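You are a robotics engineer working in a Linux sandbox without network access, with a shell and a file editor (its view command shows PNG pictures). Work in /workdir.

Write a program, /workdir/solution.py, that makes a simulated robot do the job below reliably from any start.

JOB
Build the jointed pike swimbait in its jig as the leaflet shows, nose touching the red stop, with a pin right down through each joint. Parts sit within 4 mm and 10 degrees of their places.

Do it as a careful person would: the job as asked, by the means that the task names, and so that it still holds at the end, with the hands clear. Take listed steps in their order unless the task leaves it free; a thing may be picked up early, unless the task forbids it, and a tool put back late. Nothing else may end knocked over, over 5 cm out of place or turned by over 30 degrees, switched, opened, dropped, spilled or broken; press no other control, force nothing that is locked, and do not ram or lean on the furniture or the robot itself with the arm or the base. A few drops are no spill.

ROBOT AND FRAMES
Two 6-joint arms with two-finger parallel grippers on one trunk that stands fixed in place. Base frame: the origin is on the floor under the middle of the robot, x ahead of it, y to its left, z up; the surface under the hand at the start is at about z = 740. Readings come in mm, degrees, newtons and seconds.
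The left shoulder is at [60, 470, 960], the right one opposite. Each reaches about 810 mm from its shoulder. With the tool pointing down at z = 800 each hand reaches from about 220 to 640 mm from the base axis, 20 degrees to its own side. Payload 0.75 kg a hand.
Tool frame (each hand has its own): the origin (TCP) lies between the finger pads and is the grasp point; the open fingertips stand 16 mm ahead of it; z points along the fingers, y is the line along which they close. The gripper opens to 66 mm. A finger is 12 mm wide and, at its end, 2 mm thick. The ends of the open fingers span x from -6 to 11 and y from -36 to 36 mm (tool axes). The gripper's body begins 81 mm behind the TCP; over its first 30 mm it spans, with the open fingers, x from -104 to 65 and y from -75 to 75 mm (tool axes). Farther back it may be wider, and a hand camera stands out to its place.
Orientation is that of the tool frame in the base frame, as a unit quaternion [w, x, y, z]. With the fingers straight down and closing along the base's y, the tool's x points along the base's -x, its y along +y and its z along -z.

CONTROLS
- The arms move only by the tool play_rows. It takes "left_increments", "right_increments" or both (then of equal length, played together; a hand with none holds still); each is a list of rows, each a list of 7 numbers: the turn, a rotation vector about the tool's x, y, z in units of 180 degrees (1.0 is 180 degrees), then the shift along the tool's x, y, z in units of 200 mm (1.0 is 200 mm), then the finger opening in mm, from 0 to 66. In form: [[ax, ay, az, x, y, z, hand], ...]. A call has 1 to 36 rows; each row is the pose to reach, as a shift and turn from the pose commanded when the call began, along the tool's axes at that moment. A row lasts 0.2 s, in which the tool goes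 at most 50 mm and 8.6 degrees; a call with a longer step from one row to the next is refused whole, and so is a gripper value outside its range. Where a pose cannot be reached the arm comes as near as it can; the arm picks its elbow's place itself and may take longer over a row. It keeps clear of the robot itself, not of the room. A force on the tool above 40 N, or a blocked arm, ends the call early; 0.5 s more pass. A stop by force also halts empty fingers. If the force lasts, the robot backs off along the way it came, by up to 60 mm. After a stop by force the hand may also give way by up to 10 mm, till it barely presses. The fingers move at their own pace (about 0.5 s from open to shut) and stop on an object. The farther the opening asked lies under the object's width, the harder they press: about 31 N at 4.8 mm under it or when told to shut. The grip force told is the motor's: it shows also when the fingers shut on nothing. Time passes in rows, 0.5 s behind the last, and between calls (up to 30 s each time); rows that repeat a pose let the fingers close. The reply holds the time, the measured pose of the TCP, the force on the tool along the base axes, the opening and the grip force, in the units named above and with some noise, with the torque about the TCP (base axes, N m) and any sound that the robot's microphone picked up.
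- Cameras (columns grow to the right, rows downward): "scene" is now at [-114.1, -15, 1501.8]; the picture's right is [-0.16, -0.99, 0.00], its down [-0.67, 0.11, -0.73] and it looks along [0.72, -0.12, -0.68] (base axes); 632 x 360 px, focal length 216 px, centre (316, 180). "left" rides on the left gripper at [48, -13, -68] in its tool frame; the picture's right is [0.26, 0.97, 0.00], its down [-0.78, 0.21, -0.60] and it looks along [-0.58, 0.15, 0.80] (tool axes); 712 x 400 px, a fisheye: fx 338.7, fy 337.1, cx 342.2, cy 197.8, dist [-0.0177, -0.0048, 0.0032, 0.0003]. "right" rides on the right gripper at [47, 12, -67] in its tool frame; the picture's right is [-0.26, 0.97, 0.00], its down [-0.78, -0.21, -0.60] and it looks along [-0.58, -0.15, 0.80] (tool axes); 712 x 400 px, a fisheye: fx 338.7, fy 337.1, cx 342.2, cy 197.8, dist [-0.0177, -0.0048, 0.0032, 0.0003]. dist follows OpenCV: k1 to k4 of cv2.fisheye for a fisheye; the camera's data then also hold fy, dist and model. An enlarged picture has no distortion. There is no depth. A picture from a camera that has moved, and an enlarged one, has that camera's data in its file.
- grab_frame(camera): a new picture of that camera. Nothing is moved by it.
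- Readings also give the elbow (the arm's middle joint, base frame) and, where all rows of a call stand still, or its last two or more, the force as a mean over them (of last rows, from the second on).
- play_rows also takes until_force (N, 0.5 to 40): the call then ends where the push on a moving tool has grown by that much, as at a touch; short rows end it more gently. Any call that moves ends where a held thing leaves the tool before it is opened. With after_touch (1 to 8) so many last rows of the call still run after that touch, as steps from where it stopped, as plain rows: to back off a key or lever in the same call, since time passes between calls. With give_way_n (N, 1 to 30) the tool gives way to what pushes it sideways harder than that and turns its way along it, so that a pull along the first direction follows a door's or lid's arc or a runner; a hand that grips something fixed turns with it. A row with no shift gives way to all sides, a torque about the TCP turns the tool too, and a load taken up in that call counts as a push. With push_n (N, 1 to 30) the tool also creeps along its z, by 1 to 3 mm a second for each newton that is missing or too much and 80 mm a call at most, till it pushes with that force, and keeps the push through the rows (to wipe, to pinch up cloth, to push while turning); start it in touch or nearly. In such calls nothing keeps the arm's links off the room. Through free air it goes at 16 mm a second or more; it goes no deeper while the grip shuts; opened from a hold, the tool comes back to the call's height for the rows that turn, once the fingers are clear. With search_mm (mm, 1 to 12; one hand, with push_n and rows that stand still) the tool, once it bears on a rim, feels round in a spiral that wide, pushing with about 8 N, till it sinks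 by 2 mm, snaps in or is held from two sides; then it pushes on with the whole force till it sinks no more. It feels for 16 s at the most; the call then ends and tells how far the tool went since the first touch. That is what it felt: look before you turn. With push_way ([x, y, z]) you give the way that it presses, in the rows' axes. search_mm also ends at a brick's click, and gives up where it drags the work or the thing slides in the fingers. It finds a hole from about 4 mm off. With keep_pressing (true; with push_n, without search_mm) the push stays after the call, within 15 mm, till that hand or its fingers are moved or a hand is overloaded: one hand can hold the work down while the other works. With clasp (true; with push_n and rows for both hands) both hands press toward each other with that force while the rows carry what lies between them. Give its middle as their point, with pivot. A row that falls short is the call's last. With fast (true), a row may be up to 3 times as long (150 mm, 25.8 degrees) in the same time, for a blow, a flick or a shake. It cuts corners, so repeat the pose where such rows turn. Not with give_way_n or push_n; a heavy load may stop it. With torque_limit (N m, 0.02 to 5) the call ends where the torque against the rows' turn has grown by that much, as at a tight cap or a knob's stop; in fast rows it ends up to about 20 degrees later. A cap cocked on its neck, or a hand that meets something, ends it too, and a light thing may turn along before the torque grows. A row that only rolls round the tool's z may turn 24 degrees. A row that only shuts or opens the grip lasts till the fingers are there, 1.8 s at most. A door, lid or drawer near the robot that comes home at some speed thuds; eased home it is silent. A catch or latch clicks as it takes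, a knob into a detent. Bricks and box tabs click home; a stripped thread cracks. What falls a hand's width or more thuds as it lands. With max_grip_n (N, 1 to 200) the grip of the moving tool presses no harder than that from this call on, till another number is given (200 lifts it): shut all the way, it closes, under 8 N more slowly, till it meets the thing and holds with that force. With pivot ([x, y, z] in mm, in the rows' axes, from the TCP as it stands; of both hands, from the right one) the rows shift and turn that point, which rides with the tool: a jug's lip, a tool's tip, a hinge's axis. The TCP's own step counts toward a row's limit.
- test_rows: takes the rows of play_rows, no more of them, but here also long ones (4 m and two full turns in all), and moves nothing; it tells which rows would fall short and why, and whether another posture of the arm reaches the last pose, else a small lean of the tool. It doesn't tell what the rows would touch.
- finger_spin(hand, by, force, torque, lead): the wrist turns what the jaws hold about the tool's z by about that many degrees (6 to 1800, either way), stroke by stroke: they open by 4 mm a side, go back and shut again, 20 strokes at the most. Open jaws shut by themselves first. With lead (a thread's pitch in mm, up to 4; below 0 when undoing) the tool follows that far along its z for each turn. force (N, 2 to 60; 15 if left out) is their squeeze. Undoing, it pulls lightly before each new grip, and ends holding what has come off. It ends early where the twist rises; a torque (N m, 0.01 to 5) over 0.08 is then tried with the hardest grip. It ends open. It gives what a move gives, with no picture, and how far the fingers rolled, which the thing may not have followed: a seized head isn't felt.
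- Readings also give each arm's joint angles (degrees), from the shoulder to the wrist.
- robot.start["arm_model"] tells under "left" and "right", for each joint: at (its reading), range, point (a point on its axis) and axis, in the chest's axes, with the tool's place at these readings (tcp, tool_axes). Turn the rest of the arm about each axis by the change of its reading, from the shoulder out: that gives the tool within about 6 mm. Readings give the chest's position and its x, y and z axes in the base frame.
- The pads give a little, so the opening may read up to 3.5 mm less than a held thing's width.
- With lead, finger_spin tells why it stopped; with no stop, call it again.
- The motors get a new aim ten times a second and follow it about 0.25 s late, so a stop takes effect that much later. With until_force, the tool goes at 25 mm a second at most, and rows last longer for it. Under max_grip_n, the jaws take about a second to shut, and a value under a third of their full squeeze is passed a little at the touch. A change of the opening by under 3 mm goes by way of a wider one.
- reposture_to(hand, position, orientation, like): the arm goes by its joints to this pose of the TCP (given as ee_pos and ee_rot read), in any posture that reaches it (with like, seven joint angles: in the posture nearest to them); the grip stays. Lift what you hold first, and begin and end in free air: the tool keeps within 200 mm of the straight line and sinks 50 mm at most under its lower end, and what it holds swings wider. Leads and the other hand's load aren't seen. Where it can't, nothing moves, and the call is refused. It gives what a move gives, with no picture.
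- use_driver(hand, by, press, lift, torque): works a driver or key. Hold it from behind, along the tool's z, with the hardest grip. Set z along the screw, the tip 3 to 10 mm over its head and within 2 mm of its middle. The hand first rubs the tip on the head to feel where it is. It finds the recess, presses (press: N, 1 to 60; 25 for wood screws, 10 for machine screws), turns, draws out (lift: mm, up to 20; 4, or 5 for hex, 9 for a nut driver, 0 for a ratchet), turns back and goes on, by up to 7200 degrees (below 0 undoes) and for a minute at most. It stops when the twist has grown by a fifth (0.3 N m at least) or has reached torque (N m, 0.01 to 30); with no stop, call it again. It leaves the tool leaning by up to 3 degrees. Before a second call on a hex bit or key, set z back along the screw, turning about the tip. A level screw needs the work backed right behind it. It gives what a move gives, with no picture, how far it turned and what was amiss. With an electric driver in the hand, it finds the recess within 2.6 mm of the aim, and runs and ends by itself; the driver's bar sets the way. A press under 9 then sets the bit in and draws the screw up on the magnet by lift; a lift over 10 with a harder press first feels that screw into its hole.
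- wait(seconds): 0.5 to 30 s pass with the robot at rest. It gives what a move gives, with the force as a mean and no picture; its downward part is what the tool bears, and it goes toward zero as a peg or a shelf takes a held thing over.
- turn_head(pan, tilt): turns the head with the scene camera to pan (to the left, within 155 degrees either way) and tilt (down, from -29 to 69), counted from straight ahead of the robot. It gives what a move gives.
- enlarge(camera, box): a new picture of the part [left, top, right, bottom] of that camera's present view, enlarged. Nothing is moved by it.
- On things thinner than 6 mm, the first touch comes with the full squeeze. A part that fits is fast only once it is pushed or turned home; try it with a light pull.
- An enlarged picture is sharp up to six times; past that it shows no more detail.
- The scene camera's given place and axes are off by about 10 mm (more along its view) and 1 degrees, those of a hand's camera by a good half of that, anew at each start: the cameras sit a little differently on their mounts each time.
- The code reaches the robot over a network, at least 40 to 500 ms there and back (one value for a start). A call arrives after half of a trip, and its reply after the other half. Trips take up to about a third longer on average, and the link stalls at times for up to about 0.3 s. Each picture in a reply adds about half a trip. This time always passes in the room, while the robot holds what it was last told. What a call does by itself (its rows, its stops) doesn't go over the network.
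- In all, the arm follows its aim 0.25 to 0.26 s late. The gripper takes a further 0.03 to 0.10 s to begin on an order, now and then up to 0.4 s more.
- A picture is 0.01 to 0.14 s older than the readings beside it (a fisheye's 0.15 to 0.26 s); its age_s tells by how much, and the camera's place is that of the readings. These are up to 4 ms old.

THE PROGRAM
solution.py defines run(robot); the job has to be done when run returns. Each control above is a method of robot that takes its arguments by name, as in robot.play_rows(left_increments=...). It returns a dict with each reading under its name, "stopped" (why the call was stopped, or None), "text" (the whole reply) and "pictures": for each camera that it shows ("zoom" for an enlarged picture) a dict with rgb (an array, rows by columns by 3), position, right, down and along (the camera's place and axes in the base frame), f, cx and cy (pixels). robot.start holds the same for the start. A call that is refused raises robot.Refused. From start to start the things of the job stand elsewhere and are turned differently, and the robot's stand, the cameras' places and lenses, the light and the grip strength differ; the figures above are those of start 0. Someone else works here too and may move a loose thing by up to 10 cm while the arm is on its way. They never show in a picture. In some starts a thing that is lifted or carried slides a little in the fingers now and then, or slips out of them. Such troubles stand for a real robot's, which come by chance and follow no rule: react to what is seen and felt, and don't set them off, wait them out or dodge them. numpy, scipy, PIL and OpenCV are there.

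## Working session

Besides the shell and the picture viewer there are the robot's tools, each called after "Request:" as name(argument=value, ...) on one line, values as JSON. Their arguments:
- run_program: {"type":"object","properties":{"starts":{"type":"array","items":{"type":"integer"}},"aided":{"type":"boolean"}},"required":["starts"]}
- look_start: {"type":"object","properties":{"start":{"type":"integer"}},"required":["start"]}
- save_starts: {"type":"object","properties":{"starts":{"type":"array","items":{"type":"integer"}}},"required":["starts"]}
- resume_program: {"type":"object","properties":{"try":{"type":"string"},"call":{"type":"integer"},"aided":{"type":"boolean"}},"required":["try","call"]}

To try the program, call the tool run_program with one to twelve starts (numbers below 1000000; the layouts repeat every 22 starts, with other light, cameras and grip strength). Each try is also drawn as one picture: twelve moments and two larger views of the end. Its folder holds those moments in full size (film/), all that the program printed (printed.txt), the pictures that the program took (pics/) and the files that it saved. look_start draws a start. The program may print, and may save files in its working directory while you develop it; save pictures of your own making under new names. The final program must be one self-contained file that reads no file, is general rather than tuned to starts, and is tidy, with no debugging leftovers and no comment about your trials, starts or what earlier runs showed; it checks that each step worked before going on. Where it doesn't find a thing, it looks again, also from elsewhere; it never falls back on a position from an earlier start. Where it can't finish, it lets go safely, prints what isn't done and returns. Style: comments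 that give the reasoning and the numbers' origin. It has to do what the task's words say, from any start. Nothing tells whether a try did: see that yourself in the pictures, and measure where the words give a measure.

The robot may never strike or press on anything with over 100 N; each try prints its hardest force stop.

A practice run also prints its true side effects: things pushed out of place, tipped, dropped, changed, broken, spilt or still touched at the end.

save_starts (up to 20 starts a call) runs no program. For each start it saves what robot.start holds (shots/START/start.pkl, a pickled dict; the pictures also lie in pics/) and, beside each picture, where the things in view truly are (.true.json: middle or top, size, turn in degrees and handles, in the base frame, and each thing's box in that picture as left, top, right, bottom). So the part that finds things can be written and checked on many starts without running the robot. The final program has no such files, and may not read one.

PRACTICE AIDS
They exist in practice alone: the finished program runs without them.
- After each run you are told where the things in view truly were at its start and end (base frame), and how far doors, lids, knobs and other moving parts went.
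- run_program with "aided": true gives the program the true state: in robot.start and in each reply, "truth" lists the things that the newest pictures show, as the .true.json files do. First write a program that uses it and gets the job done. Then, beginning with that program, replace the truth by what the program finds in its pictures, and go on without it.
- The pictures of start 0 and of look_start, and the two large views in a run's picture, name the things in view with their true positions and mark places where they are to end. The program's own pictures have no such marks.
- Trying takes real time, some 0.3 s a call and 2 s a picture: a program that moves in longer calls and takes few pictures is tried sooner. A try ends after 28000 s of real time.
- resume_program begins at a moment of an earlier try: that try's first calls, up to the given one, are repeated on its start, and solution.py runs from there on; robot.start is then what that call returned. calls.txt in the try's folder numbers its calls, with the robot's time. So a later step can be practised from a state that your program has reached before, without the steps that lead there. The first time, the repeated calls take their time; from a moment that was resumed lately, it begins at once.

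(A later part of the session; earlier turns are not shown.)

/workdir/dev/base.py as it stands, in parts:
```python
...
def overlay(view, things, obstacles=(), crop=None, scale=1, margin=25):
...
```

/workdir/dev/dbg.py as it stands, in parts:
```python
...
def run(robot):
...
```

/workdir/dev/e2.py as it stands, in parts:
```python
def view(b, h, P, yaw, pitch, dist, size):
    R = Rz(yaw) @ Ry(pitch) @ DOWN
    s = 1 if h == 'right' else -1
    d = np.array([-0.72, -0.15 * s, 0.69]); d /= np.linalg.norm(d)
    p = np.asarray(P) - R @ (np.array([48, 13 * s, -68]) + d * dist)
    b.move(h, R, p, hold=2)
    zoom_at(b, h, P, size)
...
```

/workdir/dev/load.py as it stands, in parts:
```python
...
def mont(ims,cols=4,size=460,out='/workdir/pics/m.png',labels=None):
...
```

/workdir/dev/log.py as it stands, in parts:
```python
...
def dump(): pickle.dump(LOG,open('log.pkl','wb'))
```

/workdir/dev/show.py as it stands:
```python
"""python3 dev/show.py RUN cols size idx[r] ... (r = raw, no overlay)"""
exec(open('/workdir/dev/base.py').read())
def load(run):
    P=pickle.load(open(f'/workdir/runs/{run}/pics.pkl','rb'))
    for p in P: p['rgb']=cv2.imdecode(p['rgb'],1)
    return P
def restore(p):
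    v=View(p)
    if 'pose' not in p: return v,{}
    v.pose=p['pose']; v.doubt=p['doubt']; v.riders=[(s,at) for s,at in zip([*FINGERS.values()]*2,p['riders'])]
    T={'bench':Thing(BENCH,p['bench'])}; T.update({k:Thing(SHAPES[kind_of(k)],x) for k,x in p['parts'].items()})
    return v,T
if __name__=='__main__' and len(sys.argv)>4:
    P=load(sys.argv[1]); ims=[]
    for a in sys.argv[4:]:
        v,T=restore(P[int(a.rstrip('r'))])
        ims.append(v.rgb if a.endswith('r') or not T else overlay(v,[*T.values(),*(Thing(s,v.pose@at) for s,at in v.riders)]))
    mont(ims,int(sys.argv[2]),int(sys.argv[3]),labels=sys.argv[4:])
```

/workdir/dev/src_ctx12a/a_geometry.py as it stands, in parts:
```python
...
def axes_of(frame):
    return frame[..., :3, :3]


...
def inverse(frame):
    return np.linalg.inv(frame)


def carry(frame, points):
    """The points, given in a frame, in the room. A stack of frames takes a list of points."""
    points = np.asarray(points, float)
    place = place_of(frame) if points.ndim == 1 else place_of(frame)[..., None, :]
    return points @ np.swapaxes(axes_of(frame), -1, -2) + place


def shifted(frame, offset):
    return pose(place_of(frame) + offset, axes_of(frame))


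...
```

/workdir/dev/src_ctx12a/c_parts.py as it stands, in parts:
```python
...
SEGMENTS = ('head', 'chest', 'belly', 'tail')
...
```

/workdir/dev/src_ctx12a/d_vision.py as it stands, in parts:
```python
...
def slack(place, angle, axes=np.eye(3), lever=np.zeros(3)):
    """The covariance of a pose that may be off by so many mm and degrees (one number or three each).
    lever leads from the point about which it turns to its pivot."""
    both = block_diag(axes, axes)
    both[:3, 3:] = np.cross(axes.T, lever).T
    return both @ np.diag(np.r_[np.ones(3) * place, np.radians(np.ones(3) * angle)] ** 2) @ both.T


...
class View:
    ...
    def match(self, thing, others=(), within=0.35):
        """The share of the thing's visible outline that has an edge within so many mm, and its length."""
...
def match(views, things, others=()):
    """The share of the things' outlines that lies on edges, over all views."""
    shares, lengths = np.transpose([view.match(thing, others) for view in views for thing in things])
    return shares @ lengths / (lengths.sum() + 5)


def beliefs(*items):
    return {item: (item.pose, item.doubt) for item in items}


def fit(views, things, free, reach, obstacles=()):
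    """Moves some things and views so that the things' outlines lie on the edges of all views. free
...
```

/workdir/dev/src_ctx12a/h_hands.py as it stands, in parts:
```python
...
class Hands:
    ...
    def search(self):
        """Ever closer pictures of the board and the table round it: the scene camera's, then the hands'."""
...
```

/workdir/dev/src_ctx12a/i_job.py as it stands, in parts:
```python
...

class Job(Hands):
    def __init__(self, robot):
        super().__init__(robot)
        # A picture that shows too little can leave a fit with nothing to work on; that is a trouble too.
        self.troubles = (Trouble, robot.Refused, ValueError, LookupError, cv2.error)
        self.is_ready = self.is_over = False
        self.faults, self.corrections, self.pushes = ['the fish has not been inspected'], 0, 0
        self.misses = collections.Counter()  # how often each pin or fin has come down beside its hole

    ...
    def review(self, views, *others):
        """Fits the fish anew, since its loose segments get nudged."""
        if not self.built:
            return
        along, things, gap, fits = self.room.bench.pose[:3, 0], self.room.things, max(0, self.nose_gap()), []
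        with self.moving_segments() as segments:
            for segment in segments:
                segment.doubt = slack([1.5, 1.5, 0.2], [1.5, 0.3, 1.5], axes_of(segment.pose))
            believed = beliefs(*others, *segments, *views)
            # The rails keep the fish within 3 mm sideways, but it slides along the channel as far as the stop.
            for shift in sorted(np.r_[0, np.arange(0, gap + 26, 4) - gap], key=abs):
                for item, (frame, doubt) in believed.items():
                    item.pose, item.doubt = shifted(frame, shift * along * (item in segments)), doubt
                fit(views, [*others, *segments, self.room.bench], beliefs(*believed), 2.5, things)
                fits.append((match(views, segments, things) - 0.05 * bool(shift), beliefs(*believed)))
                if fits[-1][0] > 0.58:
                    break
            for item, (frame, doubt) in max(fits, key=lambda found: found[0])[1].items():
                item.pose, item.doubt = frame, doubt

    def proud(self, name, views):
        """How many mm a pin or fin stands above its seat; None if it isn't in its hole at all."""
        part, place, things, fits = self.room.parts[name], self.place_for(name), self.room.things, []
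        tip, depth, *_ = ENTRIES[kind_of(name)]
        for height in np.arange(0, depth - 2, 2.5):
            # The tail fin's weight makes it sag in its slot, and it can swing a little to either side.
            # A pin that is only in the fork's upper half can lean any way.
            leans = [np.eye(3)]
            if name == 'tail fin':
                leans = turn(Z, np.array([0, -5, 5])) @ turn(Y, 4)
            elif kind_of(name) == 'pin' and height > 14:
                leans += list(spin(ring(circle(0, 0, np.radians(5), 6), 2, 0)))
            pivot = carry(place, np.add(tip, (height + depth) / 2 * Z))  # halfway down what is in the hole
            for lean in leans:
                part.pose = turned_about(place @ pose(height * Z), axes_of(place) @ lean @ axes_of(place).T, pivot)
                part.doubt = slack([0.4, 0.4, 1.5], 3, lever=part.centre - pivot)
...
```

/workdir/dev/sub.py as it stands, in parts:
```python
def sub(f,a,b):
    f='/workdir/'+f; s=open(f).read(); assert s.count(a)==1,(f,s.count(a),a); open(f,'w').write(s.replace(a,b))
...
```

```bash
cd /workdir; awk '/CHECKPOINT dorsal fin/{f=1} f{print}' runs/038_start155/log.txt | grep "TRUTH\|review" | cut -c1-260 | head -8; python3 - <<'E'
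exec(open('/workdir/dev/show.py').read().split("if __name__")[0])
ims=[];L=[]
for run,idx in(('038_start155',(203,204,205,206,207,208,223,224)),):
    P=load(run)
    for i in idx:
        v,T=restore(P[i]); ims.append(v.rgb if not T else overlay(v,[T[k] for k in T if k in SEGMENTS or k in('bench','dorsal fin')])); L.append(run[-3:]+' %d %s'%(i,P[i]['cam']))
        tr={t['name']:t for t in P[i]['truth'] or []}
        print(i,[(k,tr[k]['centre'],tr[k]['yaw']) for k in tr if k.startswith('pike')], [carry(inverse(T['bench'].pose),T[k].centre).round(1) for k in SEGMENTS])
mont(ims,4,480,labels=L)
E
```

```text
 678 1176.8 TRUTH head [37. -1. 21.] y0 t0; chest seg [93. -2. 22.] y0 t0; belly seg [141.  -1.  22.] y0 t0; tail segm [185.   0.  21.] y0 t1; tail fin [233.  -1.  24.] y-2 t6; hinge pin [68. -2. 25.] y85 t0; hinge pin [118.  -2.  25.] y79 t0; hinge pin [162. 
 822 1427.9 TRUTH head [38. -1. 21.] y0 t0; chest seg [93. -1. 22.] y0 t0; belly seg [142.  -1.  22.] y0 t0; tail segm [188.  -1.  21.] y-2 t1; tail fin [235.  -2.  24.] y-1 t6; dorsal fi [183.  -1. 115.] y-3 t1; hinge pin [68. -1. 25.] y85 t0; hinge pin [118.
 840 1456.2 TRUTH head [38. -1. 21.] y0 t0; chest seg [93. -1. 22.] y0 t0; belly seg [142.  -1.  22.] y0 t0; tail segm [188.  -1.  21.] y-2 t1; tail fin [235.  -2.  24.] y-1 t6; dorsal fi [184.   3. 127.] y-4 t1; hinge pin [68. -1. 25.] y85 t0; hinge pin [118.
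 856 1475.8 TRUTH head [38. -1. 21.] y0 t0; chest seg [93. -1. 22.] y0 t0; belly seg [142.  -1.  22.] y0 t0; tail segm [188.  -1.  21.] y-2 t1; tail fin [235.  -2.  24.] y-1 t6; dorsal fi [184.   2. 129.] y-3 t2; hinge pin [68. -1. 25.] y85 t0; hinge pin [118.
 893 1534.4 TRUTH head [38. -1. 21.] y0 t0; chest seg [93. -1. 22.] y0 t0; belly seg [142.  -1.  22.] y0 t0; tail segm [188.  -1.  21.] y-2 t1; tail fin [235.  -2.  24.] y-1 t6; hinge pin [68. -1. 25.] y85 t0; hinge pin [118.  -1.  25.] y79 t0; hinge pin [164.
 902 1547.4 review [256, 257, 259, 260] 0.73 [37.3 -1.5 21.8] [93.3 -1.6 23.2] [142.1  -0.8  23.1] [183.8  -1.1  22.3] nose 0.5
 902 1547.4 TRUTH head [38. -1. 21.] y0 t0; chest seg [93. -1. 22.] y0 t0; belly seg [142.  -1.  22.] y0 t0; tail segm [188.  -1.  21.] y-2 t1; tail fin [235.  -2.  24.] y-1 t6; hinge pin [68. -1. 25.] y85 t0; hinge pin [118.  -1.  25.] y79 t0; hinge pin [164.
 906 1557.8 review [262] 0.66 [37.7 -1.3 21.8] [92.8 -1.5 23.2] [141.6  -1.1  23. ] [183.2  -1.5  22.3] nose 0.9
203 [('pike head', [484.0, 138.0, 790.0], -90.0), ('pike chest segment', [484.0, 83.0, 791.0], -90.0), ('pike belly segment', [484.0, 36.0, 791.0], -90.0), ('pike tail segment', [485.0, -9.0, 790.0], -90.0)] [array([37.6, -1.6, 21.7]), array([93.5, -1.5, 23. ]), array([141.1,  -1.4,  23.1]), array([185.9,  -0.3,  21.5])]
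204 [('pike head', [484.0, 138.0, 790.0], -90.0), ('pike chest segment', [484.0, 83.0, 791.0], -90.0), ('pike belly segment', [484.0, 36.0, 791.0], -90.0), ('pike tail segment', [485.0, -9.0, 790.0], -90.0)] [array([37.6, -1.6, 21.7]), array([93.5, -1.5, 23. ]), array([141.1,  -1.4,  23.1]), array([185.9,  -0.3,  21.5])]
205 [('pike head', [484.0, 138.0, 790.0], -90.0), ('pike chest segment', [484.0, 83.0, 791.0], -90.0), ('pike belly segment', [484.0, 36.0, 791.0], -90.0), ('pike tail segment', [485.0, -9.0, 790.0], -90.0)] [array([37.6, -1.4, 21.8]), array([93.5, -1.5, 22.9]), array([141. ,  -1.1,  23. ]), array([185.1,   0.1,  21.4])]
206 [('pike head', [484.0, 138.0, 790.0], -90.0), ('pike chest segment', [484.0, 83.0, 791.0], -90.0), ('pike belly segment', [484.0, 36.0, 791.0], -90.0), ('pike tail segment', [485.0, -9.0, 790.0], -90.0)] [array([37.6, -1.4, 21.8]), array([93.5, -1.5, 22.9]), array([141. ,  -1.1,  23. ]), array([185.1,   0.1,  21.4])]
207 [('pike head', [484.0, 138.0, 790.0], -90.0), ('pike chest segment', [484.0, 83.0, 791.0], -90.0), ('pike belly segment', [484.0, 34.0, 791.0], -90.0), ('pike tail segment', [484.0, -12.0, 790.0], -92.0)] [array([37.7, -1.4, 21.8]), array([92.8, -1.2, 22.9]), array([141.5,  -0.7,  22.9]), array([183.2,  -0.6,  21.5])]
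208 [('pike head', [484.0, 138.0, 790.0], -90.0), ('pike chest segment', [484.0, 83.0, 791.0], -90.0), ('pike belly segment', [484.0, 34.0, 791.0], -90.0), ('pike tail segment', [484.0, -12.0, 790.0], -92.0)] [array([37.7, -1.4, 21.8]), array([92.8, -1.2, 22.9]), array([141.5,  -0.7,  22.9]), array([183.2,  -0.6,  21.5])]
223 [('pike head', [484.0, 138.0, 790.0], -90.0), ('pike chest segment', [484.0, 83.0, 791.0], -90.0), ('pike belly segment', [484.0, 34.0, 791.0], -90.0), ('pike tail segment', [484.0, -12.0, 790.0], -92.0)] [array([37.4, -1. , 21.8]), array([93.1, -1.5, 22.9]), array([141.8,  -0.8,  22.9]), array([183.8,  -0.7,  22.2])]
224 [('pike head', [484.0, 138.0, 790.0], -90.0), ('pike chest segment', [484.0, 83.0, 791.0], -90.0), ('pike belly segment', [484.0, 34.0, 791.0], -90.0), ('pike tail segment', [484.0, -12.0, 790.0], -92.0)] [array([37.4, -1. , 21.8]), array([93.1, -1.5, 22.9]), array([141.8,  -0.8,  22.9]), array([183.8,  -0.7,  22.2])]
```

View /workdir/pics/m.png

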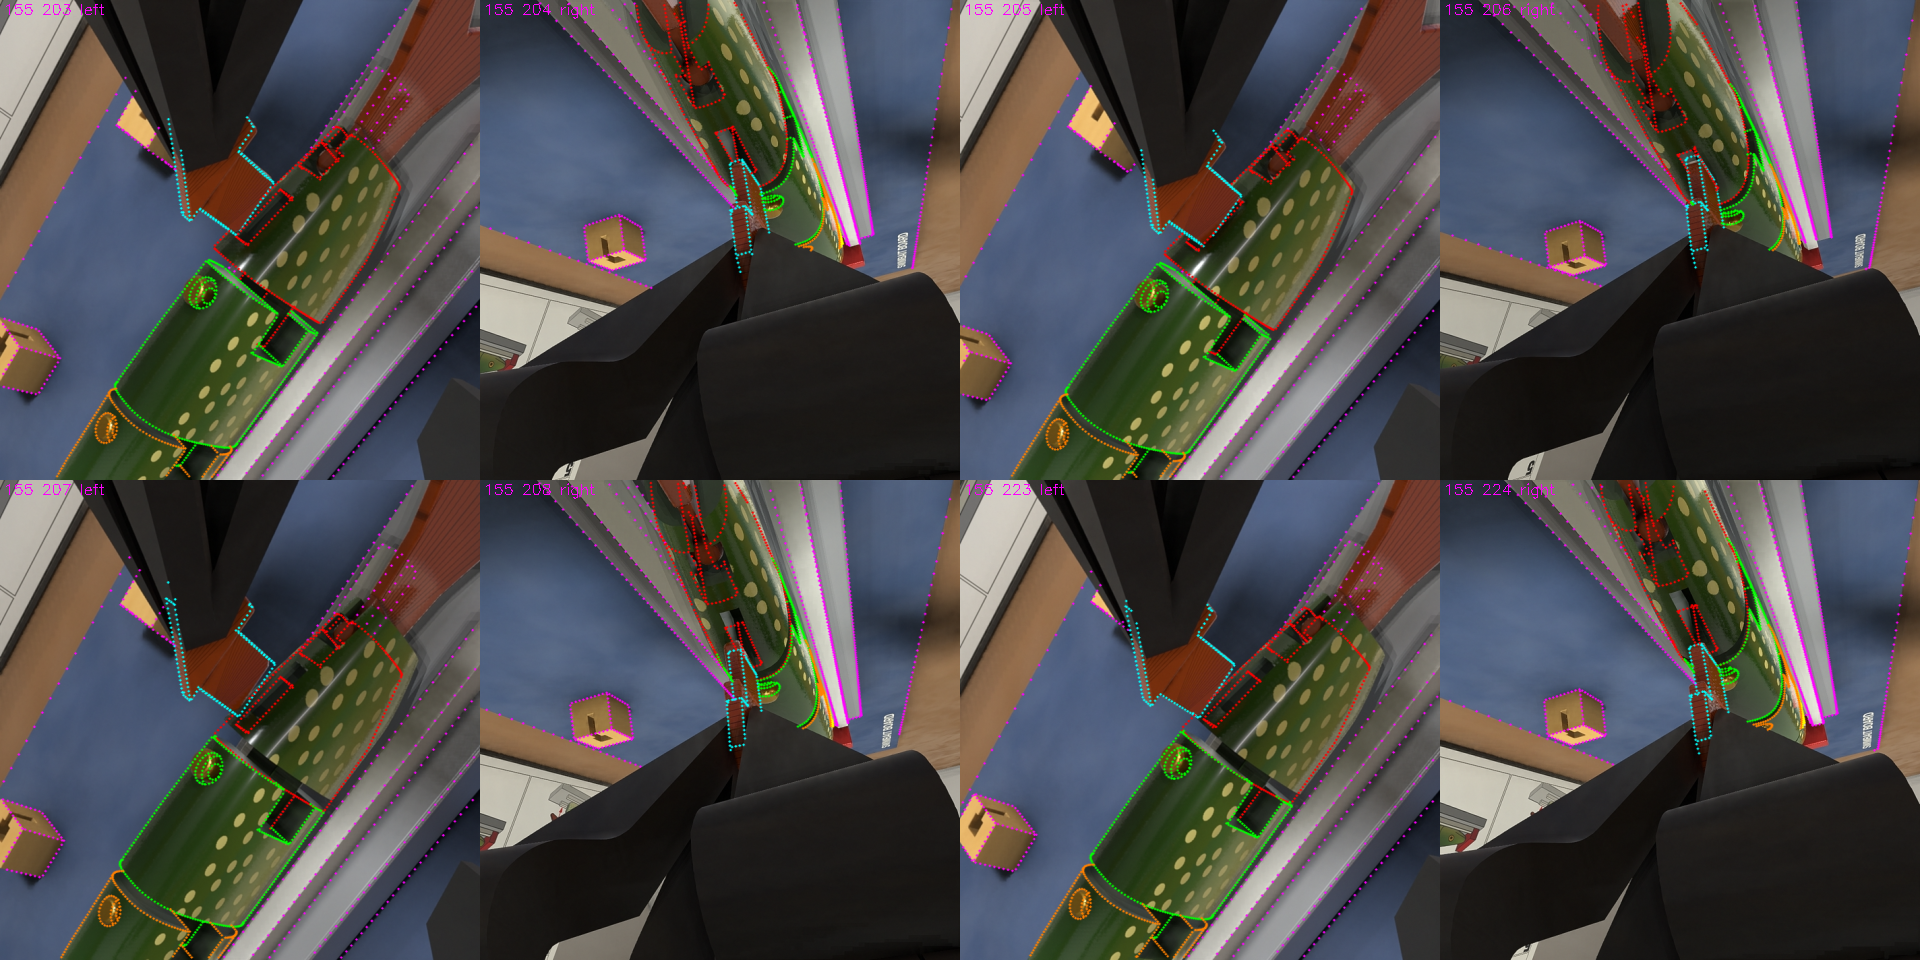

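```bash
cd /workdir; cat > dev/t19.py <<'E'
"""per-segment refit along the channel, on the logged reviews; compares with the truth"""
exec(open('/workdir/dev/show.py').read().split("if __name__")[0])
import re
TN={'head':'pike head','chest':'pike chest segment','belly':'pike belly segment','tail':'pike tail segment'}
rows=[]
for run in sys.argv[2:]:
    P=load(run)
    for l in open(f'/workdir/runs/{run}/log.txt'):
        m=re.search(r'(?:SIGHT .*? (?:True|False)|review) \[([\d, ]+)\]',l)
        if not m: continue
        idx=[int(i) for i in m.group(1).split(',')]
        if 'pose' not in P[idx[-1]]: continue
        vs=[restore(P[i])[0] for i in idx]; T=restore(P[idx[-1]])[1]; things=list(T.values()); B=T['bench'].pose; along=B[:3,0]
        tr={}
        for i in idx: tr.update({t['name']:t for t in P[i]['truth'] or []})
        if 'swimbait jig' not in tr: continue
        for n in SEGMENTS:
            if n not in T or TN[n] not in tr: continue
            s=T[n]; c=carry(inverse(B),s.centre)
            if abs(c[1])>6 or not 15<c[2]<28 or not 0<c[0]<220: continue
            true=tr['swimbait jig']['centre'][1]+129-tr[TN[n]]['centre'][1]; start=s.pose; res=[(match(vs,[s],things),c[0]-true)]
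            length=sum(v.match(s,things)[1] for v in vs)
            if res[0][0]<0.68:
                for sh in(-3,3,5):
                    s.pose,s.doubt=shifted(start,sh*along),slack([1.5,1.5,0.2],[1.5,0.3,1.5],axes_of(start))
                    fit(vs,[s],beliefs(s),1.5,things); res.append((match(vs,[s],things),carry(inverse(B),s.centre)[0]-true))
            s.pose=start; rows.append((run,idx,n,P[idx[0]]['cam'],length,res))
pickle.dump(rows,open(sys.argv[1],'wb'))
E
time (python3 dev/t19.py /tmp/r0.pkl 038_start15{4,5,6,7,8} 036_start13{2,3,4} & python3 dev/t19.py /tmp/r1.pkl 038_start16{0,1,2,3} 036_start1{35,36,37,38,39}; wait)
python3 - <<'E'
import pickle,numpy as np
R=pickle.load(open('/tmp/r0.pkl','rb'))+pickle.load(open('/tmp/r1.pkl','rb'))
print(len(R),'tried',sum(len(r[5])>1 for r in R),'bad before',sum(abs(r[5][0][1])>2.2 for r in R))
for run,idx,n,cam,L,res in R:
    b=max(res[1:],default=(0,0))
    if (b[0]>res[0][0]+0.03 and abs(b[1]-res[0][1])>1) or abs(res[0][1])>2.2: print(run[-8:],idx,n,cam,'len %.0f'%L,'%.2f %+.1f -> %.2f %+.1f'%(*res[0],*b))
E
```

```text
2333 tried 894 bad before 39
start154 [51] head left len 45 0.47 -0.4 -> 0.51 +3.3
start155 [197, 198] head left len 71 0.65 -0.5 -> 0.72 +2.7
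start155 [201, 202] head left len 60 0.54 -0.5 -> 0.64 +4.4
start155 [203, 204] head left len 60 0.54 -0.4 -> 0.65 -3.7
start155 [205, 206] head left len 36 0.56 -0.4 -> 0.69 +2.6
start155 [207, 208] head left len 58 0.65 -0.3 -> 0.68 +4.2
start155 [207, 208] tail left len 555 0.52 -4.8 -> 0.69 -0.4
start155 [209, 210] head left len 60 0.57 -0.3 -> 0.75 -3.3
start155 [209, 210] tail left len 539 0.53 -4.7 -> 0.69 -0.3
start155 [211, 212] head left len 60 0.63 -0.2 -> 0.73 +4.9
start155 [211, 212] tail left len 534 0.53 -4.7 -> 0.69 +0.1
start155 [213, 214] head left len 55 0.57 -0.4 -> 0.66 +4.6
start155 [213, 214] tail left len 537 0.53 -4.6 -> 0.70 +0.2
start155 [215, 216] head left len 58 0.56 -0.6 -> 0.65 +4.3
start155 [215, 216] tail left len 545 0.53 -4.4 -> 0.70 +0.3
start155 [217, 218] head left len 55 0.62 -0.6 -> 0.66 +4.4
start155 [217, 218] tail left len 546 0.54 -4.4 -> 0.70 +0.3
start155 [219, 220] head left len 63 0.60 -0.5 -> 0.67 +4.7
start155 [219, 220] tail left len 543 0.54 -4.3 -> 0.70 +0.4
start155 [221, 222] head left len 62 0.60 -0.6 -> 0.67 +4.5
start155 [221, 222] tail left len 530 0.55 -4.3 -> 0.70 +0.4
start155 [223, 224] tail left len 542 0.54 -4.2 -> 0.70 +0.5
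start155 [227, 228] tail left len 421 0.57 -4.1 -> 0.77 +0.4
start155 [230, 231] tail left len 466 0.57 -3.8 -> 0.72 +0.1
start155 [233, 234] tail left len 501 0.57 -4.1 -> 0.75 +0.4
start155 [237, 238] head left len 161 0.67 -0.6 -> 0.71 -1.7
start155 [237, 238] tail left len 432 0.57 -4.0 -> 0.76 +0.4
start155 [240, 241] tail left len 475 0.58 -3.9 -> 0.72 +0.2
start155 [243, 244] tail left len 517 0.53 -4.2 -> 0.72 +0.1
start155 [247, 248] tail left len 505 0.55 -4.0 -> 0.74 +0.6
start155 [250, 251] head left len 151 0.67 -0.5 -> 0.72 -1.8
start155 [250, 251] tail left len 513 0.57 -4.0 -> 0.74 +0.7
start155 [253, 254] tail left len 441 0.59 -3.9 -> 0.76 +0.5
start155 [256, 257, 259, 260] tail left len 492 0.49 -4.2 -> 0.67 +0.6
start155 [279, 280] chest right len 65 0.69 +3.6 -> 0.00 +0.0
start155 [281, 282] chest right len 0 0.00 +3.6 -> 0.41 +8.0
start155 [283] chest right len 11 0.59 +2.5 -> 0.45 +5.6
start155 [292] tail left len 204 0.52 -1.3 -> 0.65 +1.6
start156 [32] head left len 30 0.50 -0.2 -> 0.62 +2.3
start156 [105, 106] head left len 15 0.54 +0.9 -> 0.59 +4.0
start156 [109, 110] head left len 30 0.47 +1.0 -> 0.57 +5.9
start156 [120] tail left len 222 0.50 -2.1 -> 0.59 -1.1
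start156 [138] tail left len 232 0.39 -2.0 -> 0.50 +0.0
start156 [147] belly right len 0 0.00 -2.1 -> 0.12 +2.8
start156 [165] tail right len 214 0.44 -0.7 -> 0.50 -4.5
start157 [39] head right len 27 0.49 -1.2 -> 0.60 +3.9
start157 [55] chest left len 69 0.54 -1.4 -> 0.64 -4.6
start157 [95, 96] chest left len 0 0.00 -1.0 -> 0.54 +1.9
start157 [102, 103] head left len 67 0.51 +0.4 -> 0.62 +4.2
start157 [104, 105] head left len 0 0.00 +0.3 -> 0.58 -3.8
start157 [106, 107] head left len 9 0.34 +0.3 -> 0.62 -3.1
start157 [108, 109] head left len 67 0.58 -1.5 -> 0.63 -4.6
start157 [110, 111] head left len 44 0.47 -1.6 -> 0.61 +1.2
start158 [75] chest left len 0 0.00 -0.7 -> 0.44 +2.3
start158 [78] chest left len 0 0.00 -0.7 -> 0.44 +2.4
start158 [81] chest left len 0 0.00 -0.7 -> 0.47 +2.4
start158 [87, 88] chest right len 14 0.51 -0.4 -> 0.67 +2.4
start158 [89, 90] chest right len 5 0.30 -0.4 -> 0.53 +2.6
start158 [91, 92] chest right len 10 0.47 -0.4 -> 0.56 +2.6
start158 [93, 94] chest right len 5 0.28 -0.3 -> 0.52 +2.8
start158 [95] chest right len 0 0.00 -0.3 -> 0.38 +3.9
start158 [152, 153, 155, 156] tail left len 451 0.42 -2.6 -> 0.75 -0.3
start158 [157] chest left len 0 0.00 -0.6 -> 0.41 +2.3
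start158 [166] chest left len 0 0.00 -0.5 -> 0.11 +5.0
start158 [202] chest left len 0 0.00 -0.4 -> 0.05 +3.9
start158 [256] chest left len 0 0.00 -0.4 -> 0.06 +4.3
start132 [36] head right len 0 0.00 -1.3 -> 0.42 +3.8
start132 [55] chest left len 53 0.46 -0.9 -> 0.67 +1.9
start132 [56] head left len 109 0.42 -0.9 -> 0.58 -4.9
start132 [86, 87] head left len 107 0.62 +0.7 -> 0.66 +7.9
start132 [88, 89] head left len 41 0.63 +0.6 -> 0.69 +5.3
start132 [101] head right len 0 0.00 +2.8 -> 0.00 +7.8
start132 [101] chest right len 0 0.00 +2.8 -> 0.00 +7.8
start132 [101] belly right len 12 0.39 +3.6 -> 0.47 +5.5
start133 [82, 83] head left len 42 0.64 +0.0 -> 0.72 +2.8
start133 [86, 87] head left len 39 0.35 -0.1 -> 0.48 +4.9
start133 [99] belly right len 41 0.33 -0.9 -> 0.44 +2.8
start133 [110] belly right len 0 0.00 -0.7 -> 0.51 +2.8
start133 [128] head right len 0 0.00 +2.8 -> 0.00 +7.8
start133 [128] chest right len 0 0.00 +2.7 -> 0.00 +7.7
start133 [128] belly right len 9 0.31 +2.1 -> 0.58 +4.9
start133 [137] tail left len 186 0.44 -1.2 -> 0.53 -0.2
start134 [40, 41] head left len 265 0.66 +1.6 -> 0.76 -1.1
start134 [42, 43] head left len 291 0.67 +1.6 -> 0.76 -1.1
start134 [57] chest left len 92 0.47 +0.1 -> 0.52 -3.5
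start134 [84, 85] chest left len 8 0.53 -1.1 -> 0.57 +2.1
start134 [90, 91] chest left len 13 0.64 +0.3 -> 0.67 +3.1
start134 [107, 108] head left len 125 0.67 -0.7 -> 0.75 +1.9
start160 [122, 123] head left len 77 0.45 -1.1 -> 0.55 -5.2
start160 [133] tail left len 194 0.43 -2.0 -> 0.50 -4.5
start161 [45] head right len 0 0.00 -1.3 -> 0.65 +1.6
start161 [58] chest left len 66 0.52 -1.4 -> 0.57 -4.3
start161 [66, 67] head left len 236 0.62 +0.9 -> 0.66 +2.2
start161 [134, 135] chest right len 0 0.00 -1.0 -> 0.28 +5.4
start162 [34] head right len 0 0.00 -1.2 -> 0.64 +3.4
start162 [51] chest left len 121 0.83 -2.2 -> 0.00 +0.0
start162 [160, 161] head left len 67 0.44 -1.9 -> 0.54 -4.7
start163 [41] head right len 0 0.00 -1.2 -> 0.68 +3.5
start163 [68, 69] head left len 168 0.67 -0.3 -> 0.73 -1.7
start163 [72] chest left len 0 0.00 -0.3 -> 0.64 +2.7
start163 [95] chest left len 0 0.00 -0.4 -> 0.53 +2.2
start135 [35] head right len 0 0.00 -1.2 -> 0.63 +3.7
start135 [48] chest left len 14 0.63 -1.1 -> 0.73 +3.9
start135 [49] head left len 0 0.00 -1.5 -> 0.35 +3.4
start135 [79, 80] head left len 47 0.45 -1.1 -> 0.62 +3.7
start135 [83, 84] head left len 0 0.00 -1.1 -> 0.26 +3.9
start135 [83, 84] chest left len 46 0.51 -1.0 -> 0.66 -4.1
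start135 [85, 86] head left len 0 0.00 -1.1 -> 0.56 -3.9
start135 [87] belly left len 0 0.00 -0.8 -> 0.52 +3.8
start136 [43] head left len 0 0.00 -0.9 -> 0.50 +2.3
start136 [47] head left len 22 0.30 -0.4 -> 0.41 -3.6
start136 [67, 68] chest left len 0 0.00 -1.7 -> 0.59 +3.3
start136 [84, 85] chest right len 14 0.48 -1.2 -> 0.58 +1.4
start136 [86, 87] chest right len 0 0.00 -1.2 -> 0.45 +1.6
start136 [108] chest left len 92 0.58 -2.3 -> 0.57 -0.8
start137 [55] chest left len 26 0.53 +0.1 -> 0.61 +3.1
start137 [56] head left len 54 0.35 -1.8 -> 0.41 -5.3
start137 [103] tail left len 221 0.50 -2.5 -> 0.50 -2.1
start137 [121] tail left len 203 0.46 -2.6 -> 0.53 -0.0
start137 [123, 124, 126, 127] tail left len 516 0.44 -2.8 -> 0.62 +1.2
start137 [130] tail left len 218 0.50 -3.2 -> 0.50 -2.8
start137 [132, 133, 135, 136] tail left len 521 0.49 -3.1 -> 0.63 +1.3
start137 [139] tail left len 219 0.50 -3.5 -> 0.50 -2.5
start137 [141, 142, 144, 145] tail left len 510 0.45 -3.2 -> 0.60 +1.2
start137 [166] tail left len 231 0.46 -1.7 -> 0.57 +0.0
start137 [193] tail left len 248 0.46 -0.6 -> 0.57 +0.6
start137 [202] tail left len 248 0.48 -0.8 -> 0.55 +0.5
start138 [72, 73] chest left len 0 0.00 -0.8 -> 0.45 +4.1
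start138 [103, 104] head left len 102 0.55 -1.0 -> 0.71 -3.4
start138 [105, 106] head left len 128 0.61 -1.7 -> 0.70 -4.1
start138 [107, 108] head left len 104 0.61 -2.4 -> 0.75 -5.1
start138 [109] head left len 0 0.00 -2.4 -> 0.00 +2.6
start139 [110] chest left len 6 0.12 -0.9 -> 0.38 +4.1
start139 [111] head left len 83 0.36 -0.3 -> 0.48 +4.3
start139 [141, 142] head left len 82 0.64 -1.0 -> 0.73 -3.0
start139 [143, 144] head left len 61 0.56 -1.2 -> 0.61 -4.0
start139 [145, 146] head left len 47 0.41 -1.3 -> 0.66 +3.7
start139 [147, 148] head left len 34 0.41 -1.4 -> 0.46 +1.4
real	1m40.399s
user	3m14.566s
sys	0m1.622s
```

```bash
cd /workdir; python3 - <<'E'
exec(open('dev/sub.py').read())
sub('src/i_job.py','''                item.pose, item.doubt = frame, doubt

    def proud(''','''                item.pose, item.doubt = frame, doubt
            for segment in segments:
                self.refit(views, segment)

    def refit(self, views, segment):
        """When a joint opens, the front of a segment's outline can catch on the rear of the one ahead.
        So one that is in good view and matches poorly is also tried some mm along the channel."""
        things, start = self.room.things, segment.pose
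        fits = [(match(views, [segment], things) + 0.08, start)]  # another place has to match clearly better
        if fits[0][0] < 0.72 and sum(view.match(segment, things)[1] for view in views) > 300:
            for shift in (-3, 3, 5):
                segment.pose, segment.doubt = shifted(start, shift * start[:3, 0]), nudged(start)
                fit(views, [segment], beliefs(segment), 1.5, things)
                fits.append((match(views, [segment], things), segment.pose))
        segment.pose = max(fits, key=lambda found: found[0])[1]

    def proud(''')
sub('src/i_job.py','''                segment.doubt = slack([1.5, 1.5, 0.2], [1.5, 0.3, 1.5], axes_of(segment.pose))
''','''                segment.doubt = nudged(segment.pose)
''')
sub('src/i_job.py','''class Job(Hands):''','''def nudged(frame):
    """The doubt about a segment that stands in the channel and may have been touched."""
    return slack([1.5, 1.5, 0.2], [1.5, 0.3, 1.5], axes_of(frame))


class Job(Hands):''')
E
awk '/DROP tail/{f=1} f{print}' runs/038_start158/log.txt | grep -v "align\|settle\|glide\|review\| land \|travel" | sed -E 's/TRUTH.*(tail segm[^;]*; tail fin[^;]*;).*/TRUTH \1/' | cut -c1-165 | head -95
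```

```text
 324  491.3 DROP tail fin [219.7  20.4  69. ] r[0.3 0.3 0.2]
 325  492.6 fingers r F[-3.2 -2.8  0.9] w14.8 g0
 327  495.4 fingers r F[-3.  -2.2  0.1] w0.2 g26
 327  495.4 TROUBLE the tail fin has slipped out of the right hand
 329  497.4 fingers r F[-3.1 -2.9  0.1] w15.9 g0
 330  499.2 === CHECKPOINT tail fin real 850 cpu 74
 330  499.2 TRUTH tail segm [186.   4.  21.] y1 t0; tail fin [241.  22.  23.] y3 t2;
 340  516.4 TRUTH tail segm [186.   4.  21.] y1 t0; tail fin [241.  22.  23.] y3 t2;
 340  516.4 PROUD tail fin 12.9 [67, 68, 70, 71] 0.50 [205.9   4.7  35.6] r[ 3.4  5.9 11.6]
 341  516.4 PROUD tail fin 13.0 [72] 0.63 [205.5   4.   35.7] r[ 2.6  4.6 11.1]
 342  526.5 take tail fin left at [24.  0.  2.] tilt 31 camera down
 344  529.5 track tail fin pics [73] 0.77 [203.6  14.7  35.3] r[1.8 3.9 5.4] moved [ 8.1  1.4 -0.2 -0.7  1.  -5.6]
 344  529.5 NOT TAKEN
 348  536.8 PROUD tail fin 13.2 [75] 0.65 [204.9   1.5  36.1] r[14.6  0.4  4.5]
 348  536.8 take tail fin left at [16.  0.  2.] tilt 25 camera down
 351  545.1 track tail fin pics [76] 0.49 [201.4  11.6  34.4] r[ 7.9 -0.1  5.1] moved [10.3  3.4 -1.6 -0.8  6.6  0.5]
 351  545.1 NOT TAKEN
 355  552.3 PROUD tail fin 13.4 [78] 0.64 [205.    1.3  36.5] r[14.6  0.7  4.7]
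 355  552.3 take tail fin left at [16.  0.  2.] tilt 24 camera down
 358  561.2 track tail fin pics [79] 0.46 [202.4  11.1  34.9] r[7.9 1.  6. ] moved [10.4  2.5 -1.8 -0.   6.6  1.4]
 358  561.2 NOT TAKEN
 362  568.2 PROUD tail fin 13.2 [81] 0.65 [204.9   1.1  36.4] r[14.8  0.6  4.4]
 362  568.2 take tail fin left at [16.  0.  2.] tilt 25 camera down
 365  577.0 track tail fin pics [82] 0.55 [203.1  10.8  35. ] r[13.6  4.1  9.9] moved [12.4  2.1 -2.7  2.7  1.2  5.8]
 365  577.0 NOT TAKEN
 365  577.0 === CHECKPOINT dorsal fin real 966 cpu 87
 365  577.0 TRUTH tail segm [186.   4.  21.] y1 t0; tail fin [241.  22.  23.] y3 t2;
 365  577.0 take dorsal fin left at [ 4.  0. 10.] tilt 47 camera up
 368  584.4 track dorsal fin pics [83] 0.86 [197.1 115.4   7.1] r[-0.4 -0.4 -0.1] moved [ 0.5  0.4  0.1 -0.4  0.5 -0.1]
 370  586.2 track dorsal fin pics [84] 0.84 [197.1 115.4   7.2] r[-0.2 -0.4 -0.2] moved [-0.1 -0.   0.2 -0.  -0.2 -0.1]
 374  590.9 sink l True 3 miss [-1.4  0.2  0.5] F[ 1.7 -0.6  1.4] w19.6 g0
 375  592.1 fingers l F[1.3 0.1 2.6] w3.1 g33
 379  596.2 draw_out True 4 F[ 9.7 -5.  -2.8] w2.7 g34
 387  607.9 grip dorsal fin pics [87, 88] 0.76 moved (tool axes) [ 0.8  0.4 -0.1 -3.7 -0.8  0.2]
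 387  607.9 SIGHT dorsal fin True [87, 88] tip [-0.3 -0.9 18.1] axis [0.4 1.8] host [158.8   3.2   0.4] r[ 0.5 -0.6 -1.9] ['0.70', '0.87', '0.84', '0.62']
 389  613.7 sink l True 1 miss [-0.6  1.3  1. ] F[0.  0.2 1.7] w2.7 g34
 391  617.6 sink l True 1 miss [-0.6 -0.3  0.1] F[-0.9  0.5  1.3] w2.7 g33
 393  617.6 grip dorsal fin pics [89, 90] 0.76 moved (tool axes) [ 0.1 -0.  -0.3 -0.2 -0.3  0.1]
 393  617.6 SIGHT dorsal fin True [89, 90] tip [-0.7  0.7  5.9] axis [-0.6 -0.1] host [158.8   3.    0.5] r[ 0.6 -0.7 -1.9] ['0.70', '0.86', '0.83', '0.56']
 395  623.2 sink l True 1 miss [-0.2 -0.8 -0.4] F[-1.9  0.9  1.7] w2.7 g33
 398  629.8 sink l True 1 miss [-0.8 -1.8 -2. ] F[-4.5  2.1  1.2] w2.7 g33
 402  637.6 sink l True 2 miss [-0.7 -0.2 -1.5] F[-0.6  1.1  1.2] w2.7 g34
 404  637.6 grip dorsal fin pics [91, 92] 0.78 moved (tool axes) [-0.6  0.1  0.9  0.3 -0.  -0.2]
 404  637.6 SIGHT dorsal fin True [91, 92] tip [-0.9 -1.2  2.8] axis [-0.6 -0.6] host [158.8   3.4   0.3] r[ 0.2 -0.7 -2.1] ['0.77', '0.86', '0.82', '0.42']
 407  645.6 sink l True 1 miss [1.2 0.5 1.1] F[0.1 0.7 2.4] w2.7 g33
 409  649.5 sink l True 1 miss [-0.1  0.6  0.7] F[-0.4 -0.1  2.7] w2.7 g33
 411  649.5 grip dorsal fin pics [93, 94] 0.81 moved (tool axes) [ 0.4 -0.  -0.4  0.1 -0.4  0.1]
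 411  649.5 SIGHT dorsal fin True [93, 94] tip [-0.4  0.8  6.9] axis [-0.4 -0.3] host [158.9   3.4   0.3] r[ 0.3 -0.8 -2.3] ['0.79', '0.88', '0.82', '0.58']
 416  656.0 sink l True 5 miss [-1.   0.3 -0.2] F[0.1 0.3 1.9] w2.7 g33
 418  658.0 sink l True 2 miss [-1.1  0.7 -0.1] F[ 1.  -1.1  1.2] w2.7 g33
 420  660.1 fingers l F[-1.9  1.1 -0.9] w20.0 g0
 422  661.7 PROUD dorsal fin 0.2 [95] 0.85 [186.    1.8  43.2] r[ 1.4 -0.8 -2.3]
 422  661.7 === CHECKPOINT finish real 1083 cpu 94
 422  661.7 TRUTH tail segm [186.   4.  21.] y2 t0; tail fin [241.  22.  23.] y3 t2;
 422  661.7 === CHECKPOINT finish
 431  675.1 TRUTH tail segm [186.   4.  21.] y2 t0; tail fin [241.  22.  23.] y3 t2;
 431  675.1 PROUD pin 1 -0.4 [97, 98, 100, 101] 0.75 [67.9 -1.9 46.2] r[-0.1  0.6  0.3]
 431  675.1 PROUD pin 2 -0.3 [97, 98, 100, 101] 0.81 [118.4   0.7  46.5] r[-0.6  1.1  2.3]
 431  675.1 PROUD pin 3 -0.2 [97, 98, 100, 101] 0.82 [162.8   3.2  46.6] r[-0.6 -0.1  2.4]
 431  675.1 PROUD tail fin None [97, 98, 100, 101] 0.16 [205.1   4.5  22.8] r[ 0.  -0.8  1.5]
 431  675.1 PROUD dorsal fin -0.3 [97, 98, 100, 101] 0.77 [186.1   3.9  42.2] r[-0.7  1.   2.1]
 432  675.1 PROUD tail fin 14.7 [102] 0.55 [205.1   5.3  37.6] r[-0.1  4.9 11.6]
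 434  701.4 take tail fin left at [16.  0.  2.] tilt 30 camera down
 436  706.4 track tail fin pics [103] 0.44 [204.    8.9  37.4] r[ 0.7  5.  12.3] moved [ 4.   1.2 -0.3  0.2 -0.8  0.7]
 438  708.3 track tail fin pics [104] 0.52 [203.5   9.   37.3] r[ 1.7  5.4 12.8] moved [ 0.3  0.6 -0.2  0.5 -0.9  0.4]
 441  712.0 sink l True 2 miss [-0.4  0.   0.9] F[ 0.4 -1.8  2.4] w20.0 g0
 442  713.2 fingers l F[-4.3  2.5  2.9] w0.0 g25
 444  715.6 fingers l F[ 1.   0.2 -0.2] w19.9 g0
 445  717.2 TROUBLE the fingers shut to 0.0 mm instead of on the tail fin
 445  717.2 === CHECKPOINT finish real 1181 cpu 115
 445  717.2 TRUTH tail segm [186.   4.  21.] y7 t5; tail fin [237.   9.   9.] y-26 t100;
 445  717.2 === CHECKPOINT finish
 453  725.9 TRUTH tail segm [186.   4.  21.] y7 t5; tail fin [237.   9.   9.] y-26 t100;
 453  725.9 PROUD pin 1 0.0 [106, 107, 109, 110] 0.71 [68.1 -1.7 46.7] r[-0.3  0.9  0.6]
 453  725.9 PROUD pin 2 -0.2 [106, 107, 109, 110] 0.77 [118.3  -0.2  46.7] r[-0.3  0.9  1.5]
 453  725.9 PROUD pin 3 -0.1 [106, 107, 109, 110] 0.76 [162.6   1.   46.9] r[ 1.  -0.5  1.3]
 453  725.9 PROUD tail fin None [106, 107, 109, 110] 0.36 [205.1   5.9  22.8] r[-4.6 -0.9  6.2]
 453  725.9 PROUD dorsal fin 2.1 [106, 107, 109, 110] 0.73 [186.4   5.4  44.6] r[-2.   1.3  8.5]
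 454  725.9 PROUD tail fin 9.9 [111] 0.50 [204.9   7.1  32.8] r[-9.6  3.7 15.2]
 455  748.1 take tail fin left at [24.  0.  2.] tilt 41 camera down
 457  751.2 track tail fin pics [112] 0.25 [203.5  13.   32.5] r[-11.3   3.2  15. ] moved [ 5.8  1.2 -0.1 -0.7  1.6 -0.1]
 459  753.0 track tail fin pics [113] 0.21 [202.5  10.9  32.7] r[-10.5   3.4  17.4] moved [ 4.8  2.5 -0.  -0.2  0.8  2.2]
 465  759.6 sink l True 4 miss [ 2.  -0.2  1. ] F[ 1.4 -0.4  2.1] w19.7 g0
 466  760.9 fingers l F[-0.8  0.5  1.2] w0.0 g26
 468  762.9 fingers l F[ 1.  -0.4  0. ] w20.2 g0
 469  764.5 TROUBLE the fingers shut to 0.0 mm instead of on the tail fin
 469  764.5 === CHECKPOINT finish real 1270 cpu 134
 469  764.5 TRUTH tail segm [186.   3.  21.] y5 t0; tail fin [237.   9.   9.] y-26 t100;
 469  764.5 === CHECKPOINT finish
 477  773.4 TRUTH tail segm [186.   3.  21.] y5 t0; tail fin [237.   9.   9.] y-26 t100;
 477  773.4 PROUD pin 1 0.2 [115, 116, 118, 119] 0.73 [68.1 -1.9 46.9] r[-0.1  0.9  0.6]
 477  773.4 PROUD pin 2 -0.2 [115, 116, 118, 119] 0.77 [118.3  -0.2  46.8] r[-0.3  0.8  1.4]
 477  773.4 PROUD pin 3 -0.1 [115, 116, 118, 119] 0.77 [162.6   0.9  46.9] r[ 1.  -0.4  1.3]
 477  773.4 PROUD tail fin -2.5 [115, 116, 118, 119] 0.47 [205.1   3.7  20.1] r[5.8 1.3 2.1]
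 477  773.4 PROUD dorsal fin 0.6 [115, 116, 118, 119] 0.77 [186.1   1.8  43.1] r[ 1.  -0.6  5.7]
```

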